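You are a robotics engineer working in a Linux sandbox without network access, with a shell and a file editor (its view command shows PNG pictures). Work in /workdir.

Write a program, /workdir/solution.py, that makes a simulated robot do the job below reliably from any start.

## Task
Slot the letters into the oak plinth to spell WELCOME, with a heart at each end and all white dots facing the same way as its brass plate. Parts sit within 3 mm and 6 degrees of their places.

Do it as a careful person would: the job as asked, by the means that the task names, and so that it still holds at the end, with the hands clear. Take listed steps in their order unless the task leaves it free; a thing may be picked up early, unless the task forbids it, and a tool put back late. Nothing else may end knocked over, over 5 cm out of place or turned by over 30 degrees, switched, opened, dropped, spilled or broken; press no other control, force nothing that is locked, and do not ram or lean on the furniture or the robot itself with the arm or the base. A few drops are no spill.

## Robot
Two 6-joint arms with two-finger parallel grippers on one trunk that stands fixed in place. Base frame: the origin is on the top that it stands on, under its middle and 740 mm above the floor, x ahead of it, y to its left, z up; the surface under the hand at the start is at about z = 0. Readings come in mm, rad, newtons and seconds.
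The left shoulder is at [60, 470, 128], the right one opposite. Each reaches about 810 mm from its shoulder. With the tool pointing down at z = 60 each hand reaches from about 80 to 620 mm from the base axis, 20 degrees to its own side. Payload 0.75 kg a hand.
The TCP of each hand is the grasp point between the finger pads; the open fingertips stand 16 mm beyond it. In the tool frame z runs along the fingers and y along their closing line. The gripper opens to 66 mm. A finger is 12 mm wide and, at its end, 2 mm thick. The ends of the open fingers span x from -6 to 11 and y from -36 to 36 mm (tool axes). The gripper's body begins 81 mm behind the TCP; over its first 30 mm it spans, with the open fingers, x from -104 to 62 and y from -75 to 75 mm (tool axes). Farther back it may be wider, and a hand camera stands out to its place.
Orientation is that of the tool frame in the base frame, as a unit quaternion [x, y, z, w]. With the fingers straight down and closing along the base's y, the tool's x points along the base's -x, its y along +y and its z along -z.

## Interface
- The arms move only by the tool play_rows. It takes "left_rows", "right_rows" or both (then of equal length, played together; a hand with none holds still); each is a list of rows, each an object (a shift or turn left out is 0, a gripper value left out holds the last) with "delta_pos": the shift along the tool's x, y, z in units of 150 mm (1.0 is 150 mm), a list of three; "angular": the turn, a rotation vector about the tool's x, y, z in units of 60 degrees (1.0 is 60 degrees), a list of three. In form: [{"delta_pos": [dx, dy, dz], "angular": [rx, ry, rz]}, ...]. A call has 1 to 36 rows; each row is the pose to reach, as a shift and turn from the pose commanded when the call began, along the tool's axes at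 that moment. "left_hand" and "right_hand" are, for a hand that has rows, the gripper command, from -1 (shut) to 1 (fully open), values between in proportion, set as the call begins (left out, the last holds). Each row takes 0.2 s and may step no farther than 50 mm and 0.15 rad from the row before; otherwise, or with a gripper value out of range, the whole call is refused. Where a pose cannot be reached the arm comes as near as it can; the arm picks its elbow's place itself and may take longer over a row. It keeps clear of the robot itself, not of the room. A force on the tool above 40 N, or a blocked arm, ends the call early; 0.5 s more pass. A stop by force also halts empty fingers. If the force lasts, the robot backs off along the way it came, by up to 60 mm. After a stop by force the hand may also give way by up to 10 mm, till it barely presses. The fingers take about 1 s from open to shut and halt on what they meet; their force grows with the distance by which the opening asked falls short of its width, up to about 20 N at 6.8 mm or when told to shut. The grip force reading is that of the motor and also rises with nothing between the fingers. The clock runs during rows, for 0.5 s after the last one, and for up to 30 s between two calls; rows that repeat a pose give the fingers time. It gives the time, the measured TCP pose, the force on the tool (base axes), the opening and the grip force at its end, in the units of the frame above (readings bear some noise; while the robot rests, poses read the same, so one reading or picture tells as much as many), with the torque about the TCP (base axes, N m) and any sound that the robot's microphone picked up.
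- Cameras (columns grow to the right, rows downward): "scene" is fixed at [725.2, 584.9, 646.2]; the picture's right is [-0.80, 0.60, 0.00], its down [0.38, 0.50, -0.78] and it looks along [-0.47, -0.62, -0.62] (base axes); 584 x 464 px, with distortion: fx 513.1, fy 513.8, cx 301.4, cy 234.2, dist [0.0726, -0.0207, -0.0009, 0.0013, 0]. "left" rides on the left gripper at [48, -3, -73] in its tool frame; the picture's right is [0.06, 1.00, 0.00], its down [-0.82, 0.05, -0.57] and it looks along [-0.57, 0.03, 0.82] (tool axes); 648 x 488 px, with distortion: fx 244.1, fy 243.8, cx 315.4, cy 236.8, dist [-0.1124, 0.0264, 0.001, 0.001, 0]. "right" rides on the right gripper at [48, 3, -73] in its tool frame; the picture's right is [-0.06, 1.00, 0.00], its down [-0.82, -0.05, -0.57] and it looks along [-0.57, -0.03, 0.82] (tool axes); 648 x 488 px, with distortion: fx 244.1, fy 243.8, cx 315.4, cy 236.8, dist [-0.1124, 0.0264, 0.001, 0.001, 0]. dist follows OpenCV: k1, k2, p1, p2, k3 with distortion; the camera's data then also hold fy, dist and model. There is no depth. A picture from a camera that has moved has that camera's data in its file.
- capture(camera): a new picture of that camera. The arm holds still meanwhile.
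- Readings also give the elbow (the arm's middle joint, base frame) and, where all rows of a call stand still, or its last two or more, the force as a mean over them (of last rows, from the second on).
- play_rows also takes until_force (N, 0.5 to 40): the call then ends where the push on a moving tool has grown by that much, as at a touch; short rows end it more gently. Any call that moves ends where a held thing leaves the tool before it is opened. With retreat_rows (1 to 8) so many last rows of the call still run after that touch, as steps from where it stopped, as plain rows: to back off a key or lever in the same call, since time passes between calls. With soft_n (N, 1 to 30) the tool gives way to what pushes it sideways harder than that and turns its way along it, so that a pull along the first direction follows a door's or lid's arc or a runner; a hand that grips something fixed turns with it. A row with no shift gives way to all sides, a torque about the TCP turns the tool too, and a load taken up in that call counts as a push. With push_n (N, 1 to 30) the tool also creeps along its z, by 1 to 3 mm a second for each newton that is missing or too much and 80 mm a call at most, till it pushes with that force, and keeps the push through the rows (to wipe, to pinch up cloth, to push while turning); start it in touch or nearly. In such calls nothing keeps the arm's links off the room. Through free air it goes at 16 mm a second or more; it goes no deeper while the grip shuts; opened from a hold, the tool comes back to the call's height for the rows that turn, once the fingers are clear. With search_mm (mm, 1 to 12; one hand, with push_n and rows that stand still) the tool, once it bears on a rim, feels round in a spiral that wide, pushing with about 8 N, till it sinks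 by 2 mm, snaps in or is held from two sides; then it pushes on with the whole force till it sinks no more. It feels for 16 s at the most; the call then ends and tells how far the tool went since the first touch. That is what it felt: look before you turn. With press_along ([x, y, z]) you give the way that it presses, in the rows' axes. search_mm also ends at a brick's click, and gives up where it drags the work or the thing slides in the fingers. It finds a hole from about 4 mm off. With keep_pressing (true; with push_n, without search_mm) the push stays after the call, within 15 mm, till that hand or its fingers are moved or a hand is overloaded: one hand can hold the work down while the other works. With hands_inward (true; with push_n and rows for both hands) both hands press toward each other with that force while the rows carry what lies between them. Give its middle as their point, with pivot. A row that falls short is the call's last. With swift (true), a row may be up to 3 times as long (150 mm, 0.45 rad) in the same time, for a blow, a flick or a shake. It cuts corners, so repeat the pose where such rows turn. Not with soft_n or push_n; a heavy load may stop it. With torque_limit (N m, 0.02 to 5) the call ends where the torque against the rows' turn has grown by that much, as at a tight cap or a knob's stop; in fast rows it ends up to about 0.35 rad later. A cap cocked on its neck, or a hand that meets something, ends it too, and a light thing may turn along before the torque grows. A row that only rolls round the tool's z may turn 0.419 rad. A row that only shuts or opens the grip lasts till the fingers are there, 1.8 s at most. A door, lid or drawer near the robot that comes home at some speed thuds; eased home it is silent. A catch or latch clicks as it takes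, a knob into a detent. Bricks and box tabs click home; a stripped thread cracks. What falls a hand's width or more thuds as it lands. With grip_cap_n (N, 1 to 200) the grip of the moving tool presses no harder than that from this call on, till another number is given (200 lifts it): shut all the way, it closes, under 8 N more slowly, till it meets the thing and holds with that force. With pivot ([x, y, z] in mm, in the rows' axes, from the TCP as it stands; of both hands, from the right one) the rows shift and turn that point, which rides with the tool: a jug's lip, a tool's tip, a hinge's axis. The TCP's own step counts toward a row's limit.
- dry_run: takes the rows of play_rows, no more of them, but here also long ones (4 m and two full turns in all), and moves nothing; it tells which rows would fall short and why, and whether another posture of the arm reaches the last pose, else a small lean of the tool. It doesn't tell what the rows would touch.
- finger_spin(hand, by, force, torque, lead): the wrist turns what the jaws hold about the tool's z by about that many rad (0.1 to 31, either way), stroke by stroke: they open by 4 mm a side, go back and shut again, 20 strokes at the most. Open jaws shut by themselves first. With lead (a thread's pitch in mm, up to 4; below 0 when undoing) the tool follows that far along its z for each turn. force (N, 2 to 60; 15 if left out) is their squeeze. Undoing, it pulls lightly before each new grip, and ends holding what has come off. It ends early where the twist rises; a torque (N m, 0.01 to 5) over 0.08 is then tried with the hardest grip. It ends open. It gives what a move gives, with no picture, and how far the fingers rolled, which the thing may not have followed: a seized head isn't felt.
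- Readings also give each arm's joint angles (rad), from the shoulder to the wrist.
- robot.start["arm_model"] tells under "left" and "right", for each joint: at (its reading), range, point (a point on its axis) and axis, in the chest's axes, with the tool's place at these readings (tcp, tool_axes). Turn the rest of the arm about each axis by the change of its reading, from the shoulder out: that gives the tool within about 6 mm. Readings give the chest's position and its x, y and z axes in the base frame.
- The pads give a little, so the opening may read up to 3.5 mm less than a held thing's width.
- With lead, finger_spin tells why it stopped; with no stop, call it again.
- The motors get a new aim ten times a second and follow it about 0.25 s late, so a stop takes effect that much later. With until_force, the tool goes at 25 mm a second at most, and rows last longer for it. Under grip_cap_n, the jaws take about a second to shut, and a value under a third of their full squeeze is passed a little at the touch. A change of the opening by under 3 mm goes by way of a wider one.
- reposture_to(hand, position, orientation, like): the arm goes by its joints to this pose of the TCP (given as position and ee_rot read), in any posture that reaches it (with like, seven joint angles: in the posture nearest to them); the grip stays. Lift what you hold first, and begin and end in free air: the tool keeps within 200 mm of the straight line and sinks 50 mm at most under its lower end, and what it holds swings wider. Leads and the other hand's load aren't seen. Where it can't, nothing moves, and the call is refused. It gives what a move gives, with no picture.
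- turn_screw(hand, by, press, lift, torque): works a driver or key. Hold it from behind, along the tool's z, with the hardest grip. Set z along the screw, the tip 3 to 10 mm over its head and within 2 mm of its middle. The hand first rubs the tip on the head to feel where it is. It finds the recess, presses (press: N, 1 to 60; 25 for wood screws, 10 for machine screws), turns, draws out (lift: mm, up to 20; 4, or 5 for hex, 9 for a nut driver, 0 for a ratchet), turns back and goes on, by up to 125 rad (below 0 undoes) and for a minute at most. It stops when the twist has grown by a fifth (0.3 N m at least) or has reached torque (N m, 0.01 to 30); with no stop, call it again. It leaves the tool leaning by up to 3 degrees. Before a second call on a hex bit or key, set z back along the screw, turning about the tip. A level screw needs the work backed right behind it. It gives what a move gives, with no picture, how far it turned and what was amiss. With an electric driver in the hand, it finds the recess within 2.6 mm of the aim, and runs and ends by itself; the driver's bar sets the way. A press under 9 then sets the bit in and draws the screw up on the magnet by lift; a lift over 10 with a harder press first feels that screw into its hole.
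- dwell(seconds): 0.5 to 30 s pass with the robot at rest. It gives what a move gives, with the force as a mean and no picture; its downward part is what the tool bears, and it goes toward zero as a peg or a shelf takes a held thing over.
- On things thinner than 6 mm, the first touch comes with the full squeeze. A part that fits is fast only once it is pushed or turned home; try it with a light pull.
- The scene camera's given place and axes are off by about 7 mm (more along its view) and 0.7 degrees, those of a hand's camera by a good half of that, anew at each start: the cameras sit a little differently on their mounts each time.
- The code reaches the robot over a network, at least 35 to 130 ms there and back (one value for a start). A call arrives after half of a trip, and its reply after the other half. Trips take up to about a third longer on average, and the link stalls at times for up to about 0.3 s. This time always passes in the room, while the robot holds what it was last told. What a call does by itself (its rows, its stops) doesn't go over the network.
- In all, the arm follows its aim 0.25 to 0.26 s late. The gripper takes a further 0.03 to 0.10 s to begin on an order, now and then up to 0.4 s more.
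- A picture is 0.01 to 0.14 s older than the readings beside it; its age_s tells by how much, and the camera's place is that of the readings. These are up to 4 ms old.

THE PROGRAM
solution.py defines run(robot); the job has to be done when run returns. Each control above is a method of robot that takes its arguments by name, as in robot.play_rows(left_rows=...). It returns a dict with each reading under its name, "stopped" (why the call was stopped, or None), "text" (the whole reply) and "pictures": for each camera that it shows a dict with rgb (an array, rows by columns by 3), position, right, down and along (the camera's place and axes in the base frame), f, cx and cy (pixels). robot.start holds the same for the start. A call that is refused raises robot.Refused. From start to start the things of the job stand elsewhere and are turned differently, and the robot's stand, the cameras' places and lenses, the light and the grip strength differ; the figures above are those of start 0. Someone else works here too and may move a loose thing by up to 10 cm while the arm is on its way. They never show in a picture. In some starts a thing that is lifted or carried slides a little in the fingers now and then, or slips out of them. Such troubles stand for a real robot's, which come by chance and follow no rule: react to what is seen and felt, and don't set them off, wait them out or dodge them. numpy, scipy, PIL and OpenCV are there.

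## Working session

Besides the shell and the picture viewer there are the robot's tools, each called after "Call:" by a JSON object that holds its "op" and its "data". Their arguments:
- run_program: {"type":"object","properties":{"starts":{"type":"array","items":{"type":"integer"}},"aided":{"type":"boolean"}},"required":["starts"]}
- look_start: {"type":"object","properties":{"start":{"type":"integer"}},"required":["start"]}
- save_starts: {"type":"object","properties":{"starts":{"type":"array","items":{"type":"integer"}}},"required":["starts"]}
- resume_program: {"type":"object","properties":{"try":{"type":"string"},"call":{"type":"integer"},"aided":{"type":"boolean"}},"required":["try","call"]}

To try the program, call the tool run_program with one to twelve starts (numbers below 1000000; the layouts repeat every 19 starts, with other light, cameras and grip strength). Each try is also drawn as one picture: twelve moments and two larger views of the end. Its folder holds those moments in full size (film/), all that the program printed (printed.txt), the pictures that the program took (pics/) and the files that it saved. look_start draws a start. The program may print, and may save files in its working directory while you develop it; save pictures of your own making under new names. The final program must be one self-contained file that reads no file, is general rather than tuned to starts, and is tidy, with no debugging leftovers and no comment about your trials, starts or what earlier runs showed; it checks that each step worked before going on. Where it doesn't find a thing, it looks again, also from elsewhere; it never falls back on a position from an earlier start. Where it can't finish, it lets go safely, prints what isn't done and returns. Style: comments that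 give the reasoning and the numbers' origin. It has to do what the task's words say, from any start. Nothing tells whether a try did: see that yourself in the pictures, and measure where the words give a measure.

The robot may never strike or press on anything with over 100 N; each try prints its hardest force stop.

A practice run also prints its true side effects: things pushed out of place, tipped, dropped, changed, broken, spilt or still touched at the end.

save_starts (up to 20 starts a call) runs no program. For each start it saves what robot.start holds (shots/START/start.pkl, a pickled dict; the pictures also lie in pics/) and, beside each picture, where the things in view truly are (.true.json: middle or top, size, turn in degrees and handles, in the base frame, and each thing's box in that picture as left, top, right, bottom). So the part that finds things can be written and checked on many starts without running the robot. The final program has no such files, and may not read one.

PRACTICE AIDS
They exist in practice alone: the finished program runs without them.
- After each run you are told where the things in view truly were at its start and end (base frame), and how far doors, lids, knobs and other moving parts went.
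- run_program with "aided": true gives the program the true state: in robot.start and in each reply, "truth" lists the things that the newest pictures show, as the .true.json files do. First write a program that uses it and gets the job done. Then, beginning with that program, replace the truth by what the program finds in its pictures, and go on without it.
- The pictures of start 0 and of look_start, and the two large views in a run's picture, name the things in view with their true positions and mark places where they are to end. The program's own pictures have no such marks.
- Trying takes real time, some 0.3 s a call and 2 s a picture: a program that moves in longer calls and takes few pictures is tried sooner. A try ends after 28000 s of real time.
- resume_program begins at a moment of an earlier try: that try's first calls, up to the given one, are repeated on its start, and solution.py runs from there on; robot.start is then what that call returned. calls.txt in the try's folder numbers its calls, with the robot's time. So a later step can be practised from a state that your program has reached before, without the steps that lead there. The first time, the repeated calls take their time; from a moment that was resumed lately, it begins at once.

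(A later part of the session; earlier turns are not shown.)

```bash
cd /workdir && sed -n 420,1110p solution.py | head -c 29000
```

```text
    @staticmethod
    def lift(flat, depths):
        return np.concatenate([np.insert(np.asarray(flat, float), 1, y, axis=1) for y in depths])

    def clearance(self, points):
        """Roughly how far points, in the part's frame, are outside it."""
        flat = points[..., ::2]
        near = flat.clip(self.CORNER + 1, self.CORNER + [79, 104])
        a = self.lookup(self.distance, near) + np.linalg.norm(flat - near, axis=-1)
        b = np.abs(points[..., 1]) - HALF_THICK
        return np.hypot(np.maximum(a, 0), np.maximum(b, 0)) + np.minimum(np.maximum(a, b), 0)

    def make_edges(self):
        """Points along all edges: place, direction, the two faces' normals, label, and whether it is convex."""
        rows, across = [], np.array([0, 1.0, 0])
        for label, outline in [(PAINT, o) for o in self.outlines] + [(WOOD, np.array(FOOT, float))]:
            corners = self.lift(outline, [0])
            sides = np.roll(corners, -1, 0) - corners
            normals = np.cross(across, unit(sides))
            for k, (corner, side, normal) in enumerate(zip(corners, sides, normals)):
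                if label == WOOD and min(corner[2], corner[2] + side[2]) < 1:
                    continue  # the bevel lies in shadow
                joint = label == PAINT and max(corner[2], corner[2] + side[2]) < COLLAR_TOP + 0.1
                count = max(1, int(round(np.linalg.norm(side) / 4)))
                for point in corner + side * (np.arange(count)[:, None] + 0.5) / count:
                    if label == WOOD and self.lookup(self.labels, (point + normal)[::2]) == PAINT:
                        continue
                    for y in (-1, 1):
                        rows.append((point + y * HALF_THICK * across, unit(side), y * across,
                                     y * across if joint else normal, -UP if joint else y * across + normal,
                                     label, not joint, joint))
                before = normals[k - 1]
                joint = label == PAINT and corner[2] < COLLAR_TOP + 0.1
                if joint:
                    before, normal = UP, (normal if abs(normal[0]) > abs(before[0]) else before)
                convex = not joint and np.cross(sides[k - 1], side)[1] < 0
                if abs(normal[0]) > 1e-3 or not joint:
                    for y in (-6, -2, 2, 6):
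                        rows.append((corner + y * across, across, before, normal,
                                     normal - UP if joint else before + normal, label, convex, joint))
        columns = [np.array(column) for column in zip(*rows)]
        self.edge_at, self.edge_along, self.edge_first, self.edge_second, self.edge_out = columns[:5]
        self.edge_label, self.edge_convex, self.edge_joint = columns[5:]
        self.edge_sharp = np.sum(self.edge_first * self.edge_second, 1) < 0.6

    def make_rests(self):
        """The poses in which it can lie on the table, turned so that its middle is over the origin; upright first."""
        turns, steady = [np.eye(3), rot_x(np.pi / 2), rot_x(-np.pi / 2)], [True] * 3
        for a, b in zip(self.hull, np.roll(self.hull, -1, 0)):
            length = np.linalg.norm(b - a)
            share = (self.weight_at[::2] - a) @ (b - a) / length ** 2
            turn = rot_y(np.arctan2(*(b - a)[::-1]))
            if length > 8 and 0 < share < 1 and turn[2, 2] < 0.9:
                turns.append(turn)
                # Some sides carry it only just, and it rolls off them when it is let go.
                steady.append(length * min(share, 1 - share) > 8)
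        self.rests = []
        for turn in turns:
            middle = turn @ self.middle
            self.rests.append(pose(turn, (-middle[0], -middle[1], -(self.hull_points @ turn[2]).min())))
        self.steady_rests = list(itertools.compress(self.rests, steady))

    def cast(self, starts, ways, depth=False):
        """The label that each ray (part's frame, unit direction) meets first, or 0; with depth, also how far off."""
        low, high = self.middle - self.half, self.middle + self.half
        ways = np.where(np.abs(ways) < 1e-6, 1e-6, ways)
        a, b = (low - starts) / ways, (high - starts) / ways
        enter, leave = np.maximum(np.minimum(a, b).max(-1), 0), np.maximum(a, b).min(-1)
        met = np.zeros(len(ways), np.uint8)
        some = np.flatnonzero(leave > enter)
        reach = enter[some, None] + (leave - enter)[some, None] * np.linspace(0.01, 0.99, 14)
        flat = np.broadcast_to(starts, ways.shape)[some, None, ::2] + reach[..., None] * ways[some, None, ::2]
        labels = self.lookup(self.labels, flat)
        first = np.arange(len(some)), np.argmax(labels > 0, 1)
        met[some], enter[some] = labels[first], reach[first]
        return (met, enter) if depth else met


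SHAPES = {name: Shape(name) for name in OUTLINES}


# ---------------------------------------------------------------------------
# The gripper, in the tool's frame, as measured with the other hand's camera
# ---------------------------------------------------------------------------

FULL_OPENING = 66.0
# Sections of a finger: z, its span in x, and its span in y beyond half the opening.
FINGER = np.array([(16, -2, 8, 0, 2.5), (0, -6, 11, 0.5, 10), (-20, -16, 17, 3, 22), (-32, -22, 21, 4, 28),
                   (-45, -29, 29, 5, 31), (-57, -25, 25, 6, 32), (-76, -20, 20, 6, 32)], float)
# Rail, camera on its stalk, motor, the block on the far side with its arm, and the wrist: low and high corners.
BODY = np.array([((-22, -78, -98), (26, 78, -76)), ((20, -11, -96), (62, 11, -73)),
                 ((-36, -36, -166), (22, 36, -97)), ((-104, -26, -134), (-58, 26, -96)),
                 ((-60, -16, -132), (-34, 16, -112)), ((-36, -36, -225), (36, 36, -166))], float)


def finger_sections(opening, heights):
    """The corners of both fingers' sections at these z: 2 fingers x heights x 4 corners x 3."""
    x0, x1, y0, y1 = (np.interp(heights, FINGER[::-1, 0], FINGER[::-1, k]) for k in range(1, 5))
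    one = np.stack([np.stack([x, y + opening / 2, heights], -1)
                    for x, y in ((x0, y0), (x1, y0), (x1, y1), (x0, y1))], 1)
    return np.stack([one, one * [1, -1, 1]])


def finger_points(opening):
    """Points on the fingers' skin, close enough that no 10 mm stroke passes between them."""
    corners = finger_sections(opening, np.array([16, 11, 6, 0, -7, -14, -22, -30, -38, -46, -56, -66.0]))
    following = np.roll(corners, -1, 2)
    return np.concatenate([corners, (2 * corners + following)[:, 2:] / 3,
                           (corners + 2 * following)[:, 4:] / 3], 1).reshape(-1, 3)


def box_skin(low, high, spacing):
    axes = [np.linspace(a, b, int(np.ceil((b - a) / spacing)) + 1) for a, b in zip(low, high)]
    points = np.stack(np.meshgrid(*axes), -1).reshape(-1, 3)
    return points[np.any((points == low) | (points == high), 1)]


BODY_POINTS = np.concatenate([box_skin(low, high, 17.0 if high[2] > -100 else 25.0) for low, high in BODY])
# The gripper's outermost points as seen from the side; the lowest of them tells its height over the table.
OUTPOSTS = np.array([(-2, 0, 16), (8, 0, 16), (62, 0, -73), (-104, 0, -96)], float)


# ---------------------------------------------------------------------------
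# Pictures
# ---------------------------------------------------------------------------


def sample(image, pixels, blend=cv2.INTER_LINEAR):
    """The values of an image at an array of (column, row) pairs."""
    flat = pixels.reshape(-1, 2).astype(np.float32)
    if not len(flat):
        return np.zeros(pixels.shape[:-1] + image.shape[2:], image.dtype)
    grid = np.resize(flat, (-(-len(flat) // 256), 256, 2))  # remap wants short sides
    values = cv2.remap(image, grid, None, blend, borderMode=cv2.BORDER_REPLICATE)
    return values.reshape((-1,) + image.shape[2:])[:len(flat)].reshape(pixels.shape[:-1] + image.shape[2:])


# Mixes of red, green and blue that are high on a thing and low round it.  Being linear, they
# put a blurred edge at its true place.
GLOW = np.array([0.5, 0.5, -0.35], np.float32)
TINT = {"green": np.array([-0.6, 1.0, -0.4], np.float32), "pink": np.array([0.55, -1.2, 0.65], np.float32)}


# Shares of a colour hold in light and shade; the 20 keeps the grain of dark pixels out.  The limits
# lie about midway between the palest paint and the most tinted table.
def is_green(c):
    r, g, b = c[..., 0], c[..., 1], c[..., 2]
    # Lit green turns cyan as it is clipped.
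    return (g - np.maximum(r, b) > 0.07 * (g + 20)) | (g > 190) & (g - r > 49)


def is_pink(c):
    r, g, b = c[..., 0], c[..., 1], c[..., 2]
    # Lit pink pales as its red is clipped, which begins at 190 in a picture's corners.  It is then
    # lighter than the table, and its blue tells it from wood and from the lamps' warm glare.
    pale = (c @ TINT["pink"] > np.interp(r, (170, 200), (19, 12))) & (r > 130) & (b > g)
    return (np.minimum(0.5 * (r - g), 2 * (b - g) + 0.15 * r) > 0.085 * (r + 20)) | pale


def woodness(c):
    return np.minimum(c[..., 1] - c[..., 2], 3 * (c[..., 0] - c[..., 1]) + 15) / (c[..., 1] + 20)


def may_be_wood(c):
    """Lit wood may be burnt out to a white of any tint."""
    return (woodness(c) > 0.02) | (c[..., :2].min(-1) > 195)


def is_paint(colour, c):
    return is_green(c) if colour == "green" else is_pink(c)


def any_paint(c):
    return is_green(c) | is_pink(c)


def is_untold(c):
    """A lit face may be burnt out to white, and a heart's shaded one takes on a brown from the wood."""
    r, g, b = c[..., 0], c[..., 1], c[..., 2]
    # Wood has its green over a third of the way from its blue to its red.
    brown = (r - g > 0.17 * (r + 20)) & (g - b < 0.3 * (r - b))
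    return ((c.min(-1) > 190) | brown) & ~any_paint(c)


# The kinds of pixels; 0 is the table and all else.
WOODEN, PAINTED, UNTOLD = 1, {"green": 2, "pink": 3}, 4


def camera_pose(picture):
    u, _, vt = np.linalg.svd(np.array([picture["right"], picture["down"], picture["along"]]).T)
    return pose(u @ vt, picture["position"])


class View:
    """One picture, with its lens, its colour maps and the best known pose of its camera."""

    def __init__(self, camera, picture, joints=None):
        self.camera, self.joints = camera, joints
        self.eye = self.opening = None
        self.read = camera_pose(picture)
        self.pose = self.read
        self.slack = np.zeros(6)
        self.focal = np.array([picture["f"], picture.get("fy", picture["f"])])
        self.centre = np.array([picture["cx"], picture["cy"]])
        self.dist = np.array(picture.get("dist", np.zeros(5)), float)
        self.rgb = np.ascontiguousarray(picture["rgb"], np.uint8)
        self.size = np.array(self.rgb.shape[1::-1])
        self.fingers, self.covered = np.zeros((2,) + self.rgb.shape[:2], np.uint8)
        smooth = cv2.GaussianBlur(self.rgb.astype(np.float32), (0, 0), 0.7)
        self.kinds = (WOODEN * (woodness(smooth) > 0.1)).astype(np.uint8)
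        for colour, kind in PAINTED.items():
            paint = is_paint(colour, smooth).astype(np.uint8)
            # The white dots count as paint.
            dots = cv2.morphologyEx(paint, cv2.MORPH_CLOSE, cv2.getStructuringElement(cv2.MORPH_ELLIPSE, (9, 9)))
            around = cv2.blur(smooth.min(2) * paint, (11, 11)) / (cv2.blur(paint.astype(np.float32), (11, 11)) + 1e-3)
            self.kinds[(paint > 0) | (dots > 0) & (smooth.min(2) > 1.15 * around) & (self.kinds == 0)] = kind
        self.kinds[(self.kinds == 0) & is_untold(smooth)] = UNTOLD

    def kind_at(self, pixels):
        return sample(self.kinds, pixels, cv2.INTER_NEAREST)

    def new_kind_at(self, pixels):
        """Like kind_at, but paint that a known part accounts for tells nothing."""
        kind = self.kind_at(pixels)
        return np.where((kind > WOODEN) & (sample(self.covered, pixels, cv2.INTER_NEAREST) > 0), UNTOLD, kind)

    def colours(self, pixels):
        return sample(self.rgb, pixels).astype(np.float32)

    def mask_fingers(self, eye, opening):
        """Marks where the hand's own fingers and rail hide the room.  eye: the camera's pose in the tool's frame."""
        self.eye, self.opening = eye, opening
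        sections = finger_sections(opening, np.linspace(16, -76, 24))
        pieces = [finger[k:k + 2].reshape(-1, 3) for finger in sections for k in range(23)]
        pieces += [box_skin((-22, y, -98), (26, y + 26, -76), 6.0) for y in range(-78, 78, 26)]
        self.fingers = self.shadow([apply(inverse(eye), piece) for piece in pieces])

    def mask_parts(self, parts):
        self.covered = self.shadow([self.local(apply(part.pose, part.shape.hull_points)) for part in parts])

    def shadow(self, pieces):
        """The pixels that convex pieces, given in the camera's frame, cover or come within 4 px of."""
        mask = np.zeros(self.rgb.shape[:2], np.uint8)
        for points in pieces:
            points = points[points[:, 2] > 8]
            if len(points) > 2:
                cv2.fillConvexPoly(mask, cv2.convexHull(self.lens(points).round().astype(np.int32)), 1)
        return cv2.dilate(mask, np.ones((9, 9), np.uint8))

    def shows(self, points, margin=2.0):
        """Which of these points, in the camera's frame, are in the picture and not behind a finger."""
        pixels = self.lens(points)
        return (points[..., 2] > 20) & self.inside(pixels, margin) & (sample(self.fingers, pixels) == 0)

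    def lens(self, points):
        """Pixels of points that are given in the camera's frame."""
        z = np.maximum(points[..., 2], 1.0)
        x, y = points[..., 0] / z, points[..., 1] / z
        r2 = np.minimum(x * x + y * y, 4.0)  # the lens model ends outside the picture
        k1, k2, p1, p2, k3 = self.dist
        k = 1 + r2 * (k1 + r2 * (k2 + r2 * k3))
        bent = np.stack([x * k + 2 * p1 * x * y + p2 * (r2 + 2 * x * x),
                         y * k + p1 * (r2 + 2 * y * y) + 2 * p2 * x * y], -1)
        return bent * self.focal + self.centre

    def lens_slope(self, points):
        """Pixels, and their derivative by the points."""
        near = self.lens(points[:, None] + np.r_[np.zeros((1, 3)), 0.01 * np.eye(3)])
        return near[:, 0], (near[:, 1:] - near[:, :1]).transpose(0, 2, 1) / 0.01

    def local(self, points):
        return (points - self.pose[:3, 3]) @ self.pose[:3, :3]

    def project(self, points):
        return self.lens(self.local(points))

    def inside(self, pixels, margin=2.0):
        return np.all((pixels > margin) & (pixels < self.size - 1 - margin), -1)

    def rays(self, pixels):
        """Unit directions, in the camera's frame, of pixels."""
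        matrix = np.array([[self.focal[0], 0, self.centre[0]], [0, self.focal[1], self.centre[1]], [0, 0, 1]])
        flat = cv2.undistortPointsIter(np.array(pixels, float).reshape(-1, 1, 2), matrix, self.dist, None, None,
                                       (cv2.TERM_CRITERIA_COUNT, 20, 0)).reshape(-1, 2)
        return unit(np.c_[flat, np.ones(len(flat))])

    def edge_normals(self, points, along, outward):
        """Pixels of edge points (camera frame), the edges' outward normals there, and the pixels' slope."""
        pixels, slope = self.lens_slope(points)
        tangent = unit(np.einsum("nij,nj->ni", slope, along))
        normal = tangent[:, ::-1] * [1, -1]
        flip = np.einsum("ni,nij,nj->n", normal, slope, outward) < 0
        normal[flip] *= -1
        return pixels, normal, slope


def find_steps(view, mix, pixels, normals, reach):
    """Along each normal, the offset and size of the steepest fall of a colour mix (None: of any change)."""
    offsets = np.arange(-reach - 1, reach + 1.1, 0.5)
    line = pixels[:, None] + offsets[:, None] * normals[:, None]
    side = (normals[:, ::-1] * [1, -1])[:, None]
    profile = view.colours(np.stack([line - side, line, line + side])).mean(0)
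    fall, offsets = profile[:, :-4] - profile[:, 4:], offsets[2:-2]
    fall = np.linalg.norm(fall, axis=-1) if mix is None else fall @ mix
    peak = np.zeros(fall.shape, bool)
    peak[:, 1:-1] = (fall[:, 1:-1] >= fall[:, :-2]) & (fall[:, 1:-1] >= fall[:, 2:])
    # Of several steps the nearer is the likelier.
    best = np.argmax(peak * fall * np.exp(-0.5 * (offsets / reach) ** 2), 1).clip(1, len(offsets) - 2)
    rows = np.arange(len(pixels))
    a, b, c = fall[rows, best - 1], fall[rows, best], fall[rows, best + 1]
    fine = (0.5 * (a - c) / np.minimum(a - 2 * b + c, -1e-6)).clip(-1, 1)
    return offsets[best] + 0.5 * fine, b * peak[rows, best]


# ---------------------------------------------------------------------------
# The plinth and the two holders ("bars"), and the calibration that they give
# ---------------------------------------------------------------------------


class Bar:
    """A wooden bar with a row of sockets.  Its x runs along it; its origin is on the table."""

    def __init__(self, number, size, count, pitch, mouth):
        self.number = number
        self.size = np.array(size, float)
        self.top = self.size[2]
        self.sockets = (np.arange(count) - (count - 1) / 2) * pitch
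        self.mouth = np.array(mouth)
        self.pose = None
        # Points on the edges of the top face, with normals that lead off that face.
        rims = [self.outline(0.0, self.size[:2] / 2, 7.0, 1)]
        rims += [self.outline(x, self.mouth / 2, 7.0, -1) for x in self.sockets]
        self.points = np.concatenate([rim[0] for rim in rims])
        self.normals = np.concatenate([rim[1] for rim in rims])

    def outline(self, middle, half, spacing, sense):
        points, normals = [], []
        for axis in (0, 1):
            for sign in (1, -1):
                for s in np.linspace(3 - half[axis], half[axis] - 3, max(3, int(2 * half[axis] / spacing))):
                    point, normal = np.array([middle, 0, self.top]), np.zeros(3)
                    point[axis] += s
                    point[1 - axis] += sign * half[1 - axis]
                    normal[1 - axis] = sign * sense
                    points.append(point)
                    normals.append(normal)
        return np.array(points), np.array(normals)

    def box(self):
        return shifted(self.pose, UP * self.top / 2), self.size / 2

    def holds(self, part):
        """Whether a part's tenon is in the bar."""
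        return np.all(np.abs(apply(inverse(self.pose), part.pose[:3, 3])) < self.size / [2, 4, 1] - 4)

    def seat(self, k):
        """The pose of a part that sits in socket k."""
        return self.pose @ pose(at=(self.sockets[k], 0, self.top - SOCKET_DEPTH))

    def edges_in(self, view, margin):
        """The edge points that lie in the picture: their numbers, places in the camera's frame, pixels, normals."""
        relative = inverse(view.pose) @ self.pose
        points = apply(relative, self.points)
        # Seen at under 10 degrees, the top's edges run into one another.
        steep = -unit(points) @ relative[:3, 2] > np.sin(10 * DEG)
        pixels = view.lens(points)
        hidden = (sample(view.covered, pixels) > 0) | np.isin(view.kind_at(pixels), list(PAINTED.values()))
        keep = steep & view.shows(points, margin) & ~hidden
        outward = self.normals[keep] @ relative[:3, :3].T
        pixels, normals, slope = view.edge_normals(points[keep], np.cross(outward, relative[:3, 2]), outward)
        return np.flatnonzero(keep), points[keep], pixels, normals, slope

    def match(self, view, reach):
        """Pairs the edge points with steps from lit wood to something darker that is not a part."""
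        index, _, pixels, normals, _ = self.edges_in(view, reach + 3)
        offset, fall = find_steps(view, GLOW, pixels, normals, reach)
        found = pixels + offset[:, None] * normals
        on, off = view.colours(found - 2 * normals), view.colours(found + 2 * normals)
        good = (fall > 8) & (on @ GLOW > 70) & may_be_wood(on) & ~any_paint(off)
        return index[good], found[good], normals[good], offset[good]

    def agreement(self, view):
        """How many edge points are found where they should be, and how many are in the picture; each for the
        edges that face along the bar and for those that face across it.

        Only edges whose side is hidden count: the foot of a lit side is easily taken for its top.
        """
        telling = np.sum(self.normals * (self.points - apply(inverse(self.pose), view.pose[:3, 3])), 1) > 0
        counts = telling[:, None] & (self.normals[:, :2] != 0)
        index, _, _, offset = self.match(view, 3)
        return counts[index[np.abs(offset) < 1]].sum(0), counts[self.edges_in(view, 6)[0]].sum(0)


def lit_wood(rgb):
    colours = rgb.astype(np.float32)
    return (colours @ GLOW) * ~any_paint(colours) * (may_be_wood(colours) | (woodness(colours) > -0.02))


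def laid_flat(views, points):
    """The mean log brightness of wood at points, and where any view shows them."""
    total, weights = np.zeros((2,) + points.shape[:-1], np.float32)
    for view in views:
        local = view.local(points)
        colours = view.colours(view.lens(local))
        # Near and steep views show the sockets best.
        weight = view.shows(local) * ~any_paint(colours) * (1e3 * view.pose[2, 3] / np.sum(local ** 2, -1)) ** 2
        total += weight * np.log(np.maximum(colours @ GLOW, 0) * np.where(may_be_wood(colours), 1, 0.6) + 20)
        weights += weight
    return total / np.maximum(weights, 1e-9), weights > 0


def find_bars(bars, views):
    """The (x, y, yaw) of the plinth and of each holder, or None where it doesn't show."""
    cell = 4.0
    grid = np.stack(np.meshgrid(np.arange(40, 760, cell), np.arange(-660, 660, cell)), -1)
    spots, free = [], np.ones(grid.shape[:2], bool)
    for bar, count in ((bars[0], 1), (bars[1], 2)):
        light, known = laid_flat(views, np.dstack([grid, np.full(grid.shape[:2], bar.top)]))
        known = (known & free).astype(np.float32)
        best, best_yaw = np.zeros((2,) + known.shape)
        for yaw in np.arange(0, 180, 2.5) * DEG:
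            span = (np.abs(rot_z(yaw)[:2, :2]) @ (bar.size[:2] / 2 + 16) / cell).astype(int)
            local = np.abs(np.stack(np.meshgrid(*[np.arange(-n, n + 1) * cell for n in span]), -1) @ rot_z(yaw)[:2, :2])
            beyond = (local - bar.size[:2] / 2).max(-1)
            off_socket = np.maximum(np.abs(local[..., :1] - bar.sockets).min(-1) - bar.mouth[0] / 2,
                                    local[..., 1] - bar.mouth[1] / 2)
            zones = ((beyond < -2) & (off_socket > 3), off_socket < -1, (beyond > 2) & (beyond < 16))
            kernels = [zone.astype(np.float32) / zone.sum() for zone in zones]
            shares, sums = ([cv2.filter2D(image, -1, kernel, borderType=cv2.BORDER_CONSTANT) for kernel in kernels]
                            for image in (known, known * light))
            top, sockets, table = np.array(sums) / (np.array(shares) + 1e-3)
            # The top is lighter than its sockets and than the table round it.
            score = np.sqrt(np.maximum(top - sockets, 0) * np.maximum(top - table, 0)) * np.minimum(*shares[:2])
            best, best_yaw = np.maximum(best, score), np.where(score > best, yaw, best_yaw)
        for _ in range(count):
            peak = np.unravel_index(np.argmax(best * free), best.shape)
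            # A bar in full view scores 0.5 to 0.8.
            spots.append(np.r_[grid[peak], best_yaw[peak]] if best[peak] > 0.35 else None)
            if spots[-1] is not None:
                local = np.abs((grid - grid[peak]) @ rot_z(best_yaw[peak])[:2, :2])
                free &= np.any(local > (bar.size[:2] / 2 + 6 if count == 1 else bar.size[:2] - 12), -1)
    return spots


def make_bars():
    """The plinth, then the holders: size, number of sockets, their pitch and mouth, as measured."""
    return [Bar(0, (530, 72, 30), 9, 57.0, (29.6, 19.7)),
            Bar(1, (390, 52, 20), 5, 80.0, (31.1, 20.6)),
            Bar(2, (390, 52, 20), 5, 80.0, (31.1, 20.6))]


# What a view makes of the calibration, and for each bar how many edge points it then finds, of how many.
Fit = namedtuple("Fit", "x cov slack found sought")


class Calibration:
    """Where the cameras, the hands and the bars truly are.

    An arm's readings are off mainly by a fixed amount in each joint, at its foot
    and in its camera's mount.  Those 18 numbers for each arm, the scene camera's
    error and the bars' places are fitted together to the bars' edges in all
    pictures, which leaves about 0.5 mm and 0.1 degrees.
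    """

    FIRST = {"right": 0, "left": 18, "scene": 36}
    FIRST_BAR = 42
    # What a single picture may differ from that model by.
    SLACK = np.r_[[0.5] * 3, [0.12 * DEG] * 3]
    # Neighbouring edge points err alike, so each counts as if it were this coarse (px).
    EDGE_NOISE = 1.2

    def __init__(self, start):
        self.bars = []
        self.x = np.zeros(self.FIRST_BAR + 9)
        self.mount = {}
        spread = np.eye(len(self.x))
        # The task gives 2 to 6 degrees at the tool; nearly all of it arises in the wrist.
        joints = np.array([1.2, 0.7, 0.7, 2.8, 2.8, 2.8]) * DEG
        for hand, k in ((hand, self.FIRST[hand]) for hand in HANDS):
            tool, slope = jacobian(hand, np.array(start["arm_model"][hand]["at"])[REAL_JOINTS])
            self.mount[hand] = inverse(tool) @ camera_pose(start["pictures"][hand])
            # Joints, foot and mount; the task gives about 4 mm and 0.4 degrees for the mount.
            block = np.diag(np.r_[joints, [6.0] * 3, [0.5 * DEG] * 3, [3.0] * 3, [0.35 * DEG] * 3])
            # The fingertips are off by millimetres only, so the foot makes up for the joints there.
            block[6:9, :6] = -tool[:3, :3] @ slope[:3] * joints
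            spread[k:k + 18, k:k + 18] = block
        spread[36:42, 36:42] = np.diag(np.r_[6.0, 6.0, 10.0, [0.8 * DEG] * 3])
        self.first_cov = spread @ spread.T
        self.mean, self.cov = self.x.copy(), self.first_cov.copy()

    def bar_slice(self, bar):
        return slice(self.FIRST_BAR + 3 * bar.number, self.FIRST_BAR + 3 * bar.number + 3)

    def loosen(self, bar, by):
        """The bar may have moved by so many mm, at its middle or at its ends."""
        s = self.bar_slice(bar)
        self.cov[s, s] += np.diag([by, by, by / 250]) ** 2

    def put_bar(self, bar, spot, doubt):
        self.x[self.bar_slice(bar)] = self.mean[self.bar_slice(bar)] = spot
        self.loosen(bar, doubt)
        if bar not in self.bars:
            self.bars.append(bar)
        self.place_bars()

    def place_bars(self):
        for bar in self.bars:
            x, y, yaw = self.x[self.bar_slice(bar)]
            bar.pose = pose(rot_z(yaw), (x, y, 0))

    def reopen(self):
        """Forgets what single views have taught, before all of them are fitted at once."""
        self.cov = self.first_cov.copy()
        self.mean[:self.FIRST_BAR] = 0
        for bar in self.bars:
            self.loosen(bar, 100.0)

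    def foot(self, hand):
        k = self.FIRST[hand]
        return shifted(from_twist(self.x[k + 6:k + 12]), SHOULDER[hand]) @ pose(at=-SHOULDER[hand])

    def offsets(self, hand):
        return self.x[self.FIRST[hand]:self.FIRST[hand] + 6]

    def tool(self, hand, q):
        """The tool's true pose at the joint readings q."""
        return self.foot(hand) @ forward(hand, q + self.offsets(hand))

    def joints(self, hand, tools):
        """The joint readings at which the tool truly has this pose, or each of an array of poses."""
        return backward(hand, inverse(self.foot(hand)) @ tools) - self.offsets(hand)

    def eye(self, hand):
        """The hand camera's true pose in the tool's frame."""
        k = self.FIRST[hand]
        return from_twist(self.x[k + 12:k + 18]) @ self.mount[hand]

    def place(self, view):
        """Sets the view's pose; returns the camera's twist for a change of each fitted number."""
        k = self.FIRST[view.camera]
        slope = np.zeros((6, len(self.x)))
        if view.camera == "scene":
            camera = view.read @ from_twist(self.x[k:k + 6])
            slope[:, k:k + 6] = np.eye(6)
        else:
            hand = view.camera
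            # The camera's own reading is finer than that of the joints.
            rest = inverse(forward(hand, view.joints) @ self.mount[hand]) @ view.read
            tool, by_joint = jacobian(hand, view.joints + self.offsets(hand))
            camera = self.foot(hand) @ tool @ self.eye(hand) @ rest
            from_tool = adjoint(inverse(self.eye(hand)))
            slope[:, k:k + 6] = from_tool @ by_joint
            slope[:, k + 6:k + 12] = adjoint(inverse(shifted(camera, -SHOULDER[hand] - self.x[k + 6:k + 9])))
            slope[:, k + 12:k + 18] = from_tool
        view.pose = camera @ from_twist(view.slack)
        return slope

    def doubt(self, view):
        """By how many pixels the bars may be off in this view."""
        slope = self.place(view)
        cov = np.zeros((6, 6))
        for bar in self.bars:
            relative = slope.copy()
         
```

```bash
cd /workdir && cat src/84_mover.py src/88_handler.py
```

```text
# ---------------------------------------------------------------------------
# The robot at work: moving, looking, and handling the parts
# ---------------------------------------------------------------------------

# look: what fit_held made of the grasp when that was last known, to compare later pictures with.
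Hold = namedtuple("Hold", "hand part grasp look", defaults=[None])


class Mover:
    """Moves one arm at a time among the known things; the other one waits at its own side."""

    def __init__(self, robot):
        self.robot = robot
        self.arms = {hand: Arm(robot, hand) for hand in HANDS}
        self.cal = Calibration(robot.start)
        self.parts = []
        self.hold = None
        self.working = None

    def things(self, but=None):
        return self.cal.bars + [part for part in self.parts if part is not but]

    def tool(self, hand):
        return self.cal.tool(hand, self.arms[hand].q)

    def paths(self, hand, but=None):
        openings = [self.arms[hand].opening]
        if self.hold and self.hold.hand == hand:
            load = apply(inverse(self.hold.grasp.tool), self.hold.part.shape.edge_at[::3])
            return Paths(self.cal, hand, self.things(self.hold.part), openings, load)
        return Paths(self.cal, hand, self.things(but), openings)

    def travel(self, hand, goal):
        if self.working not in (None, hand):
            self.park(self.working)
        self.working = hand
        legs = self.paths(hand).route(self.arms[hand].q, goal)
        if not legs:
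            raise NoWay(f"there is no clear way for the {hand} arm")
        # A call for each leg keeps the lagging arm from cutting the corners.
        for leg in legs:
            if leg:
                self.arms[hand].follow(leg)

    def park(self, hand):
        self.travel(hand, PARK)
        self.working = None

    def open(self, hand, opening):
        if abs(self.arms[hand].opening - opening) > 1.5:
            self.arms[hand].fingers(opening)

    def glide(self, hand, goal, step, learn=True):
        """Takes the tool along a straight line, by step (mm) a row."""
        start = self.tool(hand)
        shares = np.linspace(0, 1, int(gap(start, goal)[0] / 8) + 2)[1:]
        path = self.cal.joints(hand, np.array([between(start, goal, share) for share in shares]))
        if np.isnan(path).any():
            raise NoWay("the place is out of reach")
        self.arms[hand].follow(path, step, learn)

    def wiggle(self, hand, goal):
        """Circles closely round a goal, which frees the joints from their friction so that a bevel can guide them."""
        turns = np.linspace(0, 1, 19)[1:]
        offsets = [2.5 * min(4 * turn, 1, 4 - 4 * turn) * rot_z(3 * np.pi * turn)[0] for turn in turns]
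        self.arms[hand].follow(self.cal.joints(hand, np.array([shifted(goal, by) for by in offsets])), 6.0, learn=False)

    def shaft(self, hand, tool, but=None, short=0.0):
        """The way down from the cruising height towards a tool pose, ending so many mm short of it."""
        paths = self.paths(hand, but)
        q, end = self.cal.joints(hand, np.array([tool, shifted(tool, UP * short)]))
        # The plan has left some room to spare, as no grasp comes out just as planned.
        if not strain(q) < np.inf or np.isnan(end).any() or paths.shaft_room(q, True, STRAIGHT - 20) < MARGIN / 3:
            raise NoWay("the way down is not clear")
        return paths.ascent(end)[0][::-1]

    def settle(self, hand, goal, point):
        """Corrects the arm until a point of the tool's frame is where the goal has it."""
        def miss():
            return np.linalg.norm(apply(goal, point) - apply(self.tool(hand), point))

        # A move ends within about 1.5 mm, and the bevel takes up 2.5 mm.
        for tolerance in (1.5, 2.0, 2.5, 3.0):
            if miss() < tolerance:
                return
            self.glide(hand, goal, 6.0)
        if miss() > 6:
            raise Setback("something is in the hand's way")

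    def rise(self, hand, step=45.0):
        path = self.paths(hand).ascent(self.arms[hand].q)[0]
        if len(path) > 1:
            self.arms[hand].follow(path[1:], step)


# The tenon waits this high over its socket, or over the table, for the last picture.
HOVER = 8.0
# Where the right hand shows a part, and where it looks at one that the left shows (as in SURVEY): the
# camera is then 270 mm from the part's face, and the grippers are 70 mm apart.
SHOW, WATCH = (300, -80, 200, 0, 0), (300, -78, 272, 90, -50)


class Handler(Scout):
    """Picks the parts up and puts them down."""

    def __init__(self, robot):
        super().__init__(robot)
        # Spots where a part was last known to be, and has to be sought.
        self.leads = []
        # The share of the held part's rim that the last picture showed.
        self.last_share = 1.0

    def forget(self, part):
        self.parts.remove(part)
        self.leads.append(part.middle())

    def lose(self, part, why):
        self.forget(part)
        raise Setback(f"the {part.shape.name} {why}")

    def check_parts(self, view):
        for part in self.parts:
            if self.gone(part, view):
                self.lose(part, "is no longer where it was")

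    def locate(self, part, view, least=0.5):
        """Fits a part anew to a close view, which must show at least that share of its rim."""
        at, share = fit_part(part.shape, part.pose, [view], self.cal.bars, AT_REST, (8, 5, 3, 2))
        if share < least:
            self.lose(part, "doesn't look as expected")
        part.pose = at

    def pick(self, part, step):
        hand, grasp, arm = step.hand, step.grasp, self.arms[step.hand]
        self.open(hand, step.opening)
        self.travel(hand, self.shaft(hand, part.pose @ grasp.tool, part)[0])
        view = self.look(hand)
        self.check_parts(view)
        self.locate(part, view)
        goal = part.pose @ grasp.tool
        arm.follow(self.shaft(hand, goal, part), 20.0)
        self.settle(hand, goal, PAD)
        arm.fingers(0.0)
        if not self.has_width(hand, grasp):
            arm.fingers(step.opening)
            self.lose(part, "is not between the fingers")
        for bar in self.cal.bars:
            self.cal.loosen(bar, 1.0 * bar.holds(part))
        self.hold = Hold(hand, part, grasp.as_closed(inverse(part.pose) @ self.tool(hand)))
        self.note_hold(self.look(hand))
        self.glide(hand, shifted(self.tool(hand), UP * STRAIGHT), 8.0)

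    def has_width(self, hand, grasp):
        # The pads give by up to 3.5 mm.
        return -5 < self.arms[hand].opening - grasp.width < 2.5

    def note_hold(self, view):
        self.hold = self.hold._replace(look=fit_held(self.hold.part.shape, self.hold.grasp, [view], self.cal.bars))
        self.last_share = self.hold.look[1]

    def check_hold(self):
        """Follows a small slide of the part in the fingers; a large one is a setback.

        The hand's own camera sees the part edge on, which tells a change better than the pose itself.
        """
        hand, part, grasp, (before, share_before) = self.hold
        view = self.look(hand)
        now, self.last_share = fit_held(part.shape, grasp, [view], self.cal.bars)
        change = now.tool @ inverse(before.tool)
        ends = np.array([(0, 0, 0), apply(grasp.tool, PAD)])
        slide = np.linalg.norm(apply(change, ends) - ends, axis=1).max()
        # The fit itself wavers by under 1.8 mm.  One that has missed a large slide finds less of the rim.
        moved = slide > 1.8
        missed = self.last_share < (0.85 if moved else 0.75) * share_before
        if not self.has_width(hand, grasp) or missed or slide > 8 or gap(now.tool, before.tool)[1] > 6 * DEG:
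            raise Setback(f"the {part.shape.name} has slid in the fingers")
        if moved:
            self.hold = Hold(hand, part, grasp.moved_to(change @ grasp.tool))
            self.note_hold(view)

    def measure_hold(self):
        """Shows the held part to the other hand's camera, and finds the grasp from both hands' pictures."""
        hand, part, grasp, _ = self.hold
        viewer, doubted_share = other(hand), self.last_share
        self.travel(hand, self.cal.joints(hand, listed_tool(hand, *SHOW)))
        self.open(viewer, FULL_OPENING)
        self.arms[viewer].follow([self.cal.joints(viewer, listed_tool(viewer, *WATCH))])
        views = [self.picture(hand), self.picture(viewer)]
        self.arms[viewer].follow([PARK])
        for view in views:
            self.align(view)
        self.hold = Hold(hand, part, seek_held(part.shape, grasp, views)[0])
        self.note_hold(views[0])
        if close(self.hold.grasp.tool, grasp.tool, 2.5, 2.0):
            # It hasn't moved after all, so the light has hidden its rim, and may do so again.
            self.hold = self.hold._replace(look=(self.hold.look[0], min(self.last_share, doubted_share)))

    def put(self, step):
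        hand, part = self.hold[:2]
        arm = self.arms[hand]

        def place():
            # Each picture betters the plinth's pose.
            return self.plinth.seat(step.socket) if step.seats else step.to

        def above(height):
            return shifted(place(), UP * height) @ self.hold.grasp.tool

        def height():
            return (self.tool(hand) @ inverse(self.hold.grasp.tool))[2, 3] - place()[2, 3]

        rim = SOCKET_DEPTH if step.seats else 0.0
        self.travel(hand, self.shaft(hand, above(0), short=rim + HOVER)[0])
        self.check_hold()
        arm.follow(self.shaft(hand, above(0), short=rim + HOVER), 20.0)
        self.check_hold()
        self.glide(hand, above(rim + 3), 4.0)
        if step.seats:
            self.settle(hand, above(rim + 3), inverse(self.hold.grasp.tool)[:3, 3])
            # Should the tenon catch on the rim, the soft arm presses with about 1 N for each mm that it is held back.
            self.glide(hand, above(rim - 9), 4.0, learn=False)
            if height() > rim - 5:
                self.wiggle(hand, above(rim - 9))
            if height() > rim - 5:
                arm.feel_for_hole()
            self.cal.loosen(self.plinth, 1.0)
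        for _ in range(2):
            if height() > 1.0:
                self.glide(hand, shifted(self.tool(hand), -UP * min(height() + 1, 10)), 4.0, learn=False)
        self.check_hold()
        if height() > SOCKET_DEPTH / 2:
            raise Setback(f"the {part.shape.name} doesn't go down")
        part.pose, self.hold = place(), None
        arm.fingers(step.opening)
        self.rise(hand, 20.0)
        # On the table a part may rock onto another side, which lowers its share only a little.
        self.locate(part, self.look(hand), 0.5 if step.seats else 0.85)

    def drag(self, part, step):
        """Presses the shut fingertips on a lying part and draws it along.  It then has to be found anew."""
        hand, arm = step.hand, self.arms[step.hand]
        start, end = (at @ step.grasp.tool for at in (part.pose, step.to))
        self.open(hand, 0.0)
        path = self.shaft(hand, start, part)
        self.travel(hand, path[0])
        arm.follow(path, 20.0)
        # 6 mm too deep makes about 6 N.
        track = np.array([shifted(between(start, end, share), -6 * UP) for share in np.linspace(0, 1, 12)])
        part.pose = step.to
        self.forget(part)
        arm.follow(self.cal.joints(hand, track), 5.0, learn=False)
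        self.rise(hand, 20.0)
```

```bash
cd /workdir && cat src/86_scout.py src/90_job.py
```

```text
# Tool poses (x, y, z, yaw, tilt in degrees) from which the right hand's camera covers its half of the
# table from several sides, with the arm inside the table's edges.  The left hand mirrors them.
SURVEY = [(400, -250, 220, 90, 0), (180, -370, 180, 75, -15), (310, -490, 160, 105, 0), (480, -500, 200, 105, 0),
          (450, -220, 200, 135, -45), (250, 10, 220, 75, -30), (160, -270, 200, 15, 15), (400, -180, 200, 0, 0),
          (380, -410, 200, -90, 0), (390, -380, 160, 0, -45)]


def listed_tool(hand, x, y, z, yaw, tilt):
    """A pose that is listed for the right hand, for either hand."""
    return aimed_tool(MIRROR[hand] * yaw, tilt, (x, MIRROR[hand] * y, z))


class Scout(Mover):
    """Finds the things and keeps track of them."""

    def __init__(self, robot):
        super().__init__(robot)
        self.bars = make_bars()
        self.plinth = self.bars[0]
        self.surveys = 0
        self.plate_found = False
        # In how many more pictures the bars may fail to show; below 0 they have to be found anew.
        self.trusted = 0

    def picture(self, camera):
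        picture = self.robot.capture(camera=camera)["pictures"][camera]
        if camera == "scene":
            view = View(camera, picture)
        else:
            view = View(camera, picture, self.arms[camera].q)
            view.mask_fingers(self.cal.eye(camera), self.arms[camera].opening)
        self.cal.place(view)
        return view

    def align(self, view):
        """Brings a hand's picture into line with the bars; False if they don't show where they should."""
        if self.hold:
            self.hold.part.pose = self.tool(self.hold.hand) @ inverse(self.hold.grasp.tool)
        view.mask_parts(self.parts)
        with self.parts_riding():
            return self.cal.absorb(view)

    def look(self, hand):
        view = self.picture(hand)
        if not self.align(view):
            self.trusted -= 1
            if self.trusted < 0:
                raise Setback("the plinth or a holder is no longer where it was")
        return view

    @contextmanager
    def parts_riding(self):
        """Meanwhile the parts that sit in a bar go where that bar goes."""
        riders = [(part, bar, inverse(bar.pose) @ part.pose) for bar in self.cal.bars for part in self.parts
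                  if bar.holds(part)]
        yield
        for part, bar, at in riders:
            part.pose = bar.pose @ at

    def find_bars_again(self):
        """Finds the bars anew in the scene camera's picture, with the arms out of its way."""
        if self.working:
            self.park(self.working)
        view = self.picture("scene")
        with self.parts_riding():
            self.place_bars([view], 5.0)
            self.cal.tie(view, swing=False)
        # If they haven't moved after all, a shadow may go on hiding them from the next few pictures.
        self.trusted = 3

    def survey(self):
        """Looks over the whole table, and finds the calibration, the bars and the parts from that."""
        # Each further survey looks from a little elsewhere.
        shift, turn = [(0, 0), (30, 12), (15, -12)][self.surveys % 3]
        self.surveys += 1
        for hand in HANDS:
            self.park(hand)
            self.open(hand, FULL_OPENING)
        views = [self.picture("scene")]
        for hand, (x, y, z, yaw, tilt) in itertools.product(HANDS, SURVEY):
            q = backward(hand, listed_tool(hand, x, y, z + shift, yaw + turn, tilt))
            if not turn or strain(q) < np.inf and Paths(self.cal, hand, [], [FULL_OPENING]).room(q) > 10:
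                self.travel(hand, q)
                views.append(self.picture(hand))
        with self.parts_riding():
            self.calibrate(views)
        self.update_parts(views[1:])
        if not self.plate_found:
            self.find_plate(views)

    def calibrate(self, views):
        # The scene camera is the better known one at first; the hands' views are hung on what it shows.
        self.place_bars(views[:1], 25.0)
        tied = [view for view in views if self.cal.tie(view, swing=view is not views[0])]
        self.place_bars(tied or views, 5.0)
        if len(self.cal.bars) < len(self.bars):
            raise Setback("the plinth and the two holders were not all found")
        for view in views[1:]:
            view.mask_fingers(self.cal.eye(view.camera), view.opening)
        self.cal.reopen()
        self.cal.commit(self.cal.fit(views, (6, 4, 3, 2)))

    def place_bars(self, views, doubt):
        """Puts the bars where the views show them.  Known ones stay the same way round, and the holders apart."""
        spots = find_bars(self.bars, views)

        def shifts(order):
            return sum(np.linalg.norm(bar.pose[:2, 3] - spot[:2]) for bar, spot in zip(self.bars, order)
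                       if spot is not None and bar.pose is not None)

        for bar, spot in zip(self.bars, min(spots, [spots[0], spots[2], spots[1]], key=shifts)):
            if spot is not None:
                if bar.pose is not None:
                    spot[2] = heading(bar.pose) + wrap(2 * (spot[2] - heading(bar.pose))) / 2
                self.cal.put_bar(bar, spot, doubt)

    def update_parts(self, views):
        """Drops the parts that the views show to be gone, and adds those that are new in them."""
        self.parts = [part for part in self.parts if not any(self.gone(part, view) for view in views)]
        found = find_parts(views, self.cal.bars, self.parts)
        self.parts += found
        for part in found:
            for view in views:
                self.weigh_dots(part, view)

    def weigh_dots(self, part, view):
        part.look_for_dots(view, self.cal.bars, [other for other in self.parts if other is not part])

    def viewpoint(self, target, azimuth, elevation, distance, swings):
        """The hand and joints that come nearest to seeing a target from that way and distance, or None."""
        turns = np.array([aimed_tool(yaw, tilt) for yaw in range(0, 360, 20) for tilt in (0, -20, 20, -40, 40, -55)])
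        found = []
        for hand, swing, rise, farther in itertools.product(HANDS, swings, (0, -10, 12, 24), (1, 1.25)):
            way = rot_z(azimuth + swing * DEG) @ rot_y(-elevation - rise * DEG)[:, 0]
            tools = pose(at=target + farther * distance * way) @ turns @ pose(at=-self.cal.eye(hand)[:3, 3])
            x, y, z = (-way @ tools[:, :3, :3]).T
            ahead, aside = np.arctan2(-x, z) / DEG, np.abs(np.arcsin(y)) / DEG
            # The picture is clear up to 24 degrees towards the fingers, and farther on between them.
            shown = (ahead > 0) & (ahead < np.where(aside < 6, 42, 24)) & (aside < 32)
            high = (tools[:, 2, :3] @ OUTPOSTS.T + tools[:, 2, 3:]).min(1) > CRUISE - 5
            joints = self.cal.joints(hand, tools)
            costs = (strain(joints) + (swing / 20) ** 2 + (rise / 12) ** 2 + 4 * (farther - 1) + (aside / 30) ** 2
                     + np.abs(joints - self.arms[hand].q).max(1) / 4 + (hand != self.working) / 2)
            found += [(costs[k], hand, joints[k]) for k in np.flatnonzero(shown & high & (costs < np.inf))]
        for _, hand, q in sorted(found, key=lambda option: option[0])[:200]:
            paths = Paths(self.cal, hand, self.things(), [FULL_OPENING])
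            if paths.room(q) > 15 and paths.route(self.arms[hand].q, q):
                return hand, q
        return None

    def look_at(self, target, azimuth, elevation=45 * DEG, distance=235.0, swings=(0, -20, 20, -40, 40)):
        """A list with the view from about there; empty if no hand gets near it."""
        found = self.viewpoint(target, azimuth, elevation, distance, swings)
        if not found:
            return []
        hand, q = found
        self.travel(hand, q)
        self.open(hand, FULL_OPENING)
        return [self.look(hand)]

    def find_plate(self, views):
        """Turns the plinth's frame so that the plate is on its -y side."""
        plinth = self.plinth
        evidence = sum(plate_evidence(view, self.cal.bars, plinth, self.parts) for view in views)
        for way in (-90, 90, -60, 120, -120, 60):
            if abs(evidence) > 1.5:
                break
            for view in self.look_at(plinth.pose[:3, 3] + 15 * UP, heading(plinth.pose) + way * DEG, 42 * DEG, 280.0):
                evidence += plate_evidence(view, self.cal.bars, plinth, self.parts)
        if evidence < 0:
            self.cal.put_bar(plinth, np.r_[plinth.pose[:2, 3], heading(plinth.pose) + np.pi], 0.0)
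        self.plate_found = abs(evidence) > 0.3

    def find_dots(self, part):
        """Looks at a symmetric part's faces until it is plain which of them has the dots."""
        normal = part.pose[:3, 1] * (1 if part.pose[2, 1] > 0 else -1)
        for turn, elevation in ((0, 42), (180, 42), (25, 55), (205, 55)):
            if part.sure > 0.6:
                break
            elevation = max(elevation * DEG, min(np.arcsin(min(normal[2], 1)), 70 * DEG))
            for view in self.look_at(part.middle(), np.arctan2(normal[1], normal[0]) + turn * DEG, elevation):
                self.weigh_dots(part, view)

    def well_seen(self, part, view):
        return (np.linalg.norm(part.middle() - view.pose[:3, 3]) < 400
                and in_sight(view, self.cal.bars, apply(part.pose, part.shape.paint_points)).mean() > 0.7)

    def gone(self, part, view):
        """Whether a view shows the table where a part's paint should be."""
        points = apply(part.pose, part.shape.paint_points)
        points = points[in_sight(view, self.cal.bars, points)]
        return self.well_seen(part, view) and np.mean(view.kind_at(view.project(points)) > WOODEN) < 0.5

    def look_round(self, spot):
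        return [view for way in (0, 90, 180, 270) for view in self.look_at(spot, way * DEG, 58 * DEG, 270.0)]

    def search(self, spot):
        """Brings the list of parts round a spot up to date."""
        self.update_parts(self.look_round(np.r_[spot[:2], 20.0]))

    def remeasure(self, part):
        """Fits a part to views from all round, as a single view can't tell height from distance."""
        views = self.look_round(part.middle())
        at, share = fit_part(part.shape, part.pose, views, self.cal.bars, ANY_WAY, (8, 5, 3, 2))
        if share > 0.6:
            part.pose = at


# A fit to a picture that shows next to nothing may break down, which is a setback like any other.
MISHAPS = (Setback, ValueError, cv2.error)


class Job(Handler):
    """Decides what to do next, until the word stands."""

    # A job takes about 14 steps.
    MOST_TURNS, MOST_SURVEYS = 100, 5

    def __init__(self, robot):
        super().__init__(robot)
        # The step under way, and how often it has been tried with the present grasp.
        self.step, self.tries = None, 0
        self.failures = []
        # How many parts two surveys have failed to find.
        self.given_up = 0

    def seated(self, k):
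        return next((part for part in self.parts if part.shape.name == WORD[k]
                     and close(part.pose, self.plinth.seat(k), 3.0, 6.0)), None)

    def missing(self):
        return lacking(self.parts).total()

    def tasks(self):
        """The open sockets, the hardest to reach first, each with the part that is to go there."""
        done = [self.seated(k) for k in range(len(WORD))]
        pairs = []
        for name in sorted(set(WORD)):
            sockets = [k for k in range(len(WORD)) if WORD[k] == name and not done[k]]
            loose = [part for part in self.parts if part.shape.name == name and part not in done]
            pairs += min((list(zip(sockets, order)) for order in itertools.permutations(loose)),
                         key=lambda match: sum(gap(self.plinth.seat(k), part.pose)[0] ** 2 for k, part in match))
        return sorted(pairs, key=lambda pair: -min(np.linalg.norm(self.plinth.seat(pair[0])[:3, 3] - shoulder)
                                                   for shoulder in SHOULDER.values()))

    def planner(self, k, part, finger_gap):
        failures = [step for step in self.failures if step.socket == k]
        return Planner(self.cal, self.arms, self.things(part), part, finger_gap, failures)

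    def plan(self, k, part):
        held = self.hold and (self.hold.hand, self.hold.grasp)
        for finger_gap in (WIDE_GAP, NARROW_GAP):
            planner = self.planner(k, part, finger_gap)
            step = planner.next_step(self.plinth.seat(k), held, regrasp=bool(held) and self.tries >= 3)
            if step and not (held and self.tries >= 5):
                return step._replace(socket=k)
        step = held and planner.last_resort(*held)
        return step and step._replace(socket=k)

    def move_a_part(self):
        """Takes one part a step on; False if none can be taken."""
        tasks = self.tasks()
        while tasks:
            k, part = tasks.pop(0)
            if gap(part.pose, self.plinth.seat(k))[0] < 12:
                self.remeasure(part)
            self.find_dots(part)
            if self.seated(k):
                return True
            self.step, self.tries = self.plan(k, part), 0
            if self.step:
                self.pick(part, self.step)
                self.put(self.step)
                return True
            # Its neighbours may be in the way, so they come first.
            tasks.sort(key=lambda task: np.linalg.norm(task[1].middle() - part.middle()))
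        return False

    def drag_a_part(self):
        """Draws a part that no hand can take out into the open; False if there is no such part or no way."""
        for k, part in self.tasks():
            step = self.planner(k, part, NARROW_GAP).drag()
            if step:
                # Should the part stay where it is, the next try goes another way.
                self.failures.append(step._replace(socket=k))
                self.drag(part, step)
                return True
        return False

    def get_clear(self):
        """Gets the arms into free air after a setback."""
        for hand, arm in self.arms.items():
            if hand == self.working:
                self.rise(hand, 20.0)
                arm.sync()
            elif np.abs(arm.q - PARK).max() > 0.2:
                arm.sync()
                arm.follow([PARK])

    def recover(self, setback):
        """Gets clear, finds bars that have been moved, and puts down what is still in the hand."""
        self.get_clear()
        if self.trusted < 0:
            self.find_bars_again()
        if not self.hold:
            return
        hand, part, grasp, _ = self.hold
        if not self.has_width(hand, grasp):
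            part.pose = self.tool(hand) @ inverse(grasp.tool)
            self.open(hand, FULL_OPENING)
            self.hold = None
            self.lose(part, "has slipped out")
        self.tries += 1
        if not isinstance(setback, NoWay):
            self.measure_hold()
        self.step = self.plan(self.step.socket, part) or self.step
        self.put(self.step)

    def inspect(self):
        """Looks the finished word over from the side; False if a part then turns out not to be seated."""
        unseen = word = [self.seated(k) for k in (1, 4, 7, 0, 2, 3, 5, 6, 8)]
        # What was believed of the dots now counts for less than one good look.
        dotted = [part for part in word if part.shape.name in DOTS]
        for part in dotted:
            part.sure = min(part.sure, 0.3)
        while unseen:
            target = unseen[0]
            views = (self.look_at(target.middle(), heading(self.plinth.pose) - np.pi / 2, swings=(0, -20, 20))
                     or self.look_at(target.middle(), heading(self.plinth.pose) + np.pi / 2, swings=(0, -20, 20)))
            seen = [target]
            for view in views:
                for part in unseen:
                    if self.well_seen(part, view):
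                        self.locate(part, view)
                        seen.append(part)
                for part in dotted:
                    self.weigh_dots(part, view)
            unseen = [part for part in unseen if part not in seen]
        for part in dotted:
            self.find_dots(part)
        return not self.open_sockets()

    def advance(self):
        """Does the next thing; False when there is nothing more that can be done."""
        if self.leads:
            self.search(self.leads.pop())
        elif self.missing() > self.given_up and self.surveys < self.MOST_SURVEYS:
            self.survey()
            self.given_up = self.missing() if self.surveys > 1 else 0
        elif self.move_a_part() or self.drag_a_part():
            pass
        elif not self.open_sockets():
            return not self.inspect()
        elif self.surveys < self.MOST_SURVEYS:
            self.survey()
        else:
            return False
        return True

    def open_sockets(self):
        return [k for k in range(len(WORD)) if not self.seated(k)]

    def work(self):
        for arm in self.arms.values():
            arm.sync()
        upset = None
        for _ in range(self.MOST_TURNS):
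            try:
                if upset:
                    self.recover(upset)
                    upset = None
                elif not self.advance():
                    return
            except MISHAPS as setback:
                print(f"Setback: {setback}.")
                upset = setback
                if self.step:
                    self.failures.append(self.step)

    def let_go(self):
        """Lowers a part that is still held until it touches the table at a free spot, and opens the hand."""
        hand, part, grasp, _ = self.hold
        step = self.planner(None, part, NARROW_GAP).last_resort(hand, grasp)
        goal = step.to @ grasp.tool if step else self.tool(hand)
        self.travel(hand, self.paths(hand).ascent(self.cal.joints(hand, goal))[0][-1])
        self.glide(hand, goal, 8.0)
        self.open(hand, FULL_OPENING)
        self.hold = None

    def finish(self):
        """Leaves the hands empty and clear, and tells what isn't done."""
        for _ in range(3):
            try:
                self.get_clear()
                if self.hold:
                    self.let_go()
                if self.working:
                    self.park(self.working)
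                break
            except MISHAPS as setback:
                print(f"Setback: {setback}.")
        left = [f"{WORD[k]} (socket {k + 1})" for k in self.open_sockets()]
        print("Not done: " + ", ".join(left) + " not seated." if left else "Done: all nine parts are seated.")


def run(robot):
    job = Job(robot)
    job.work()
    job.finish()
```

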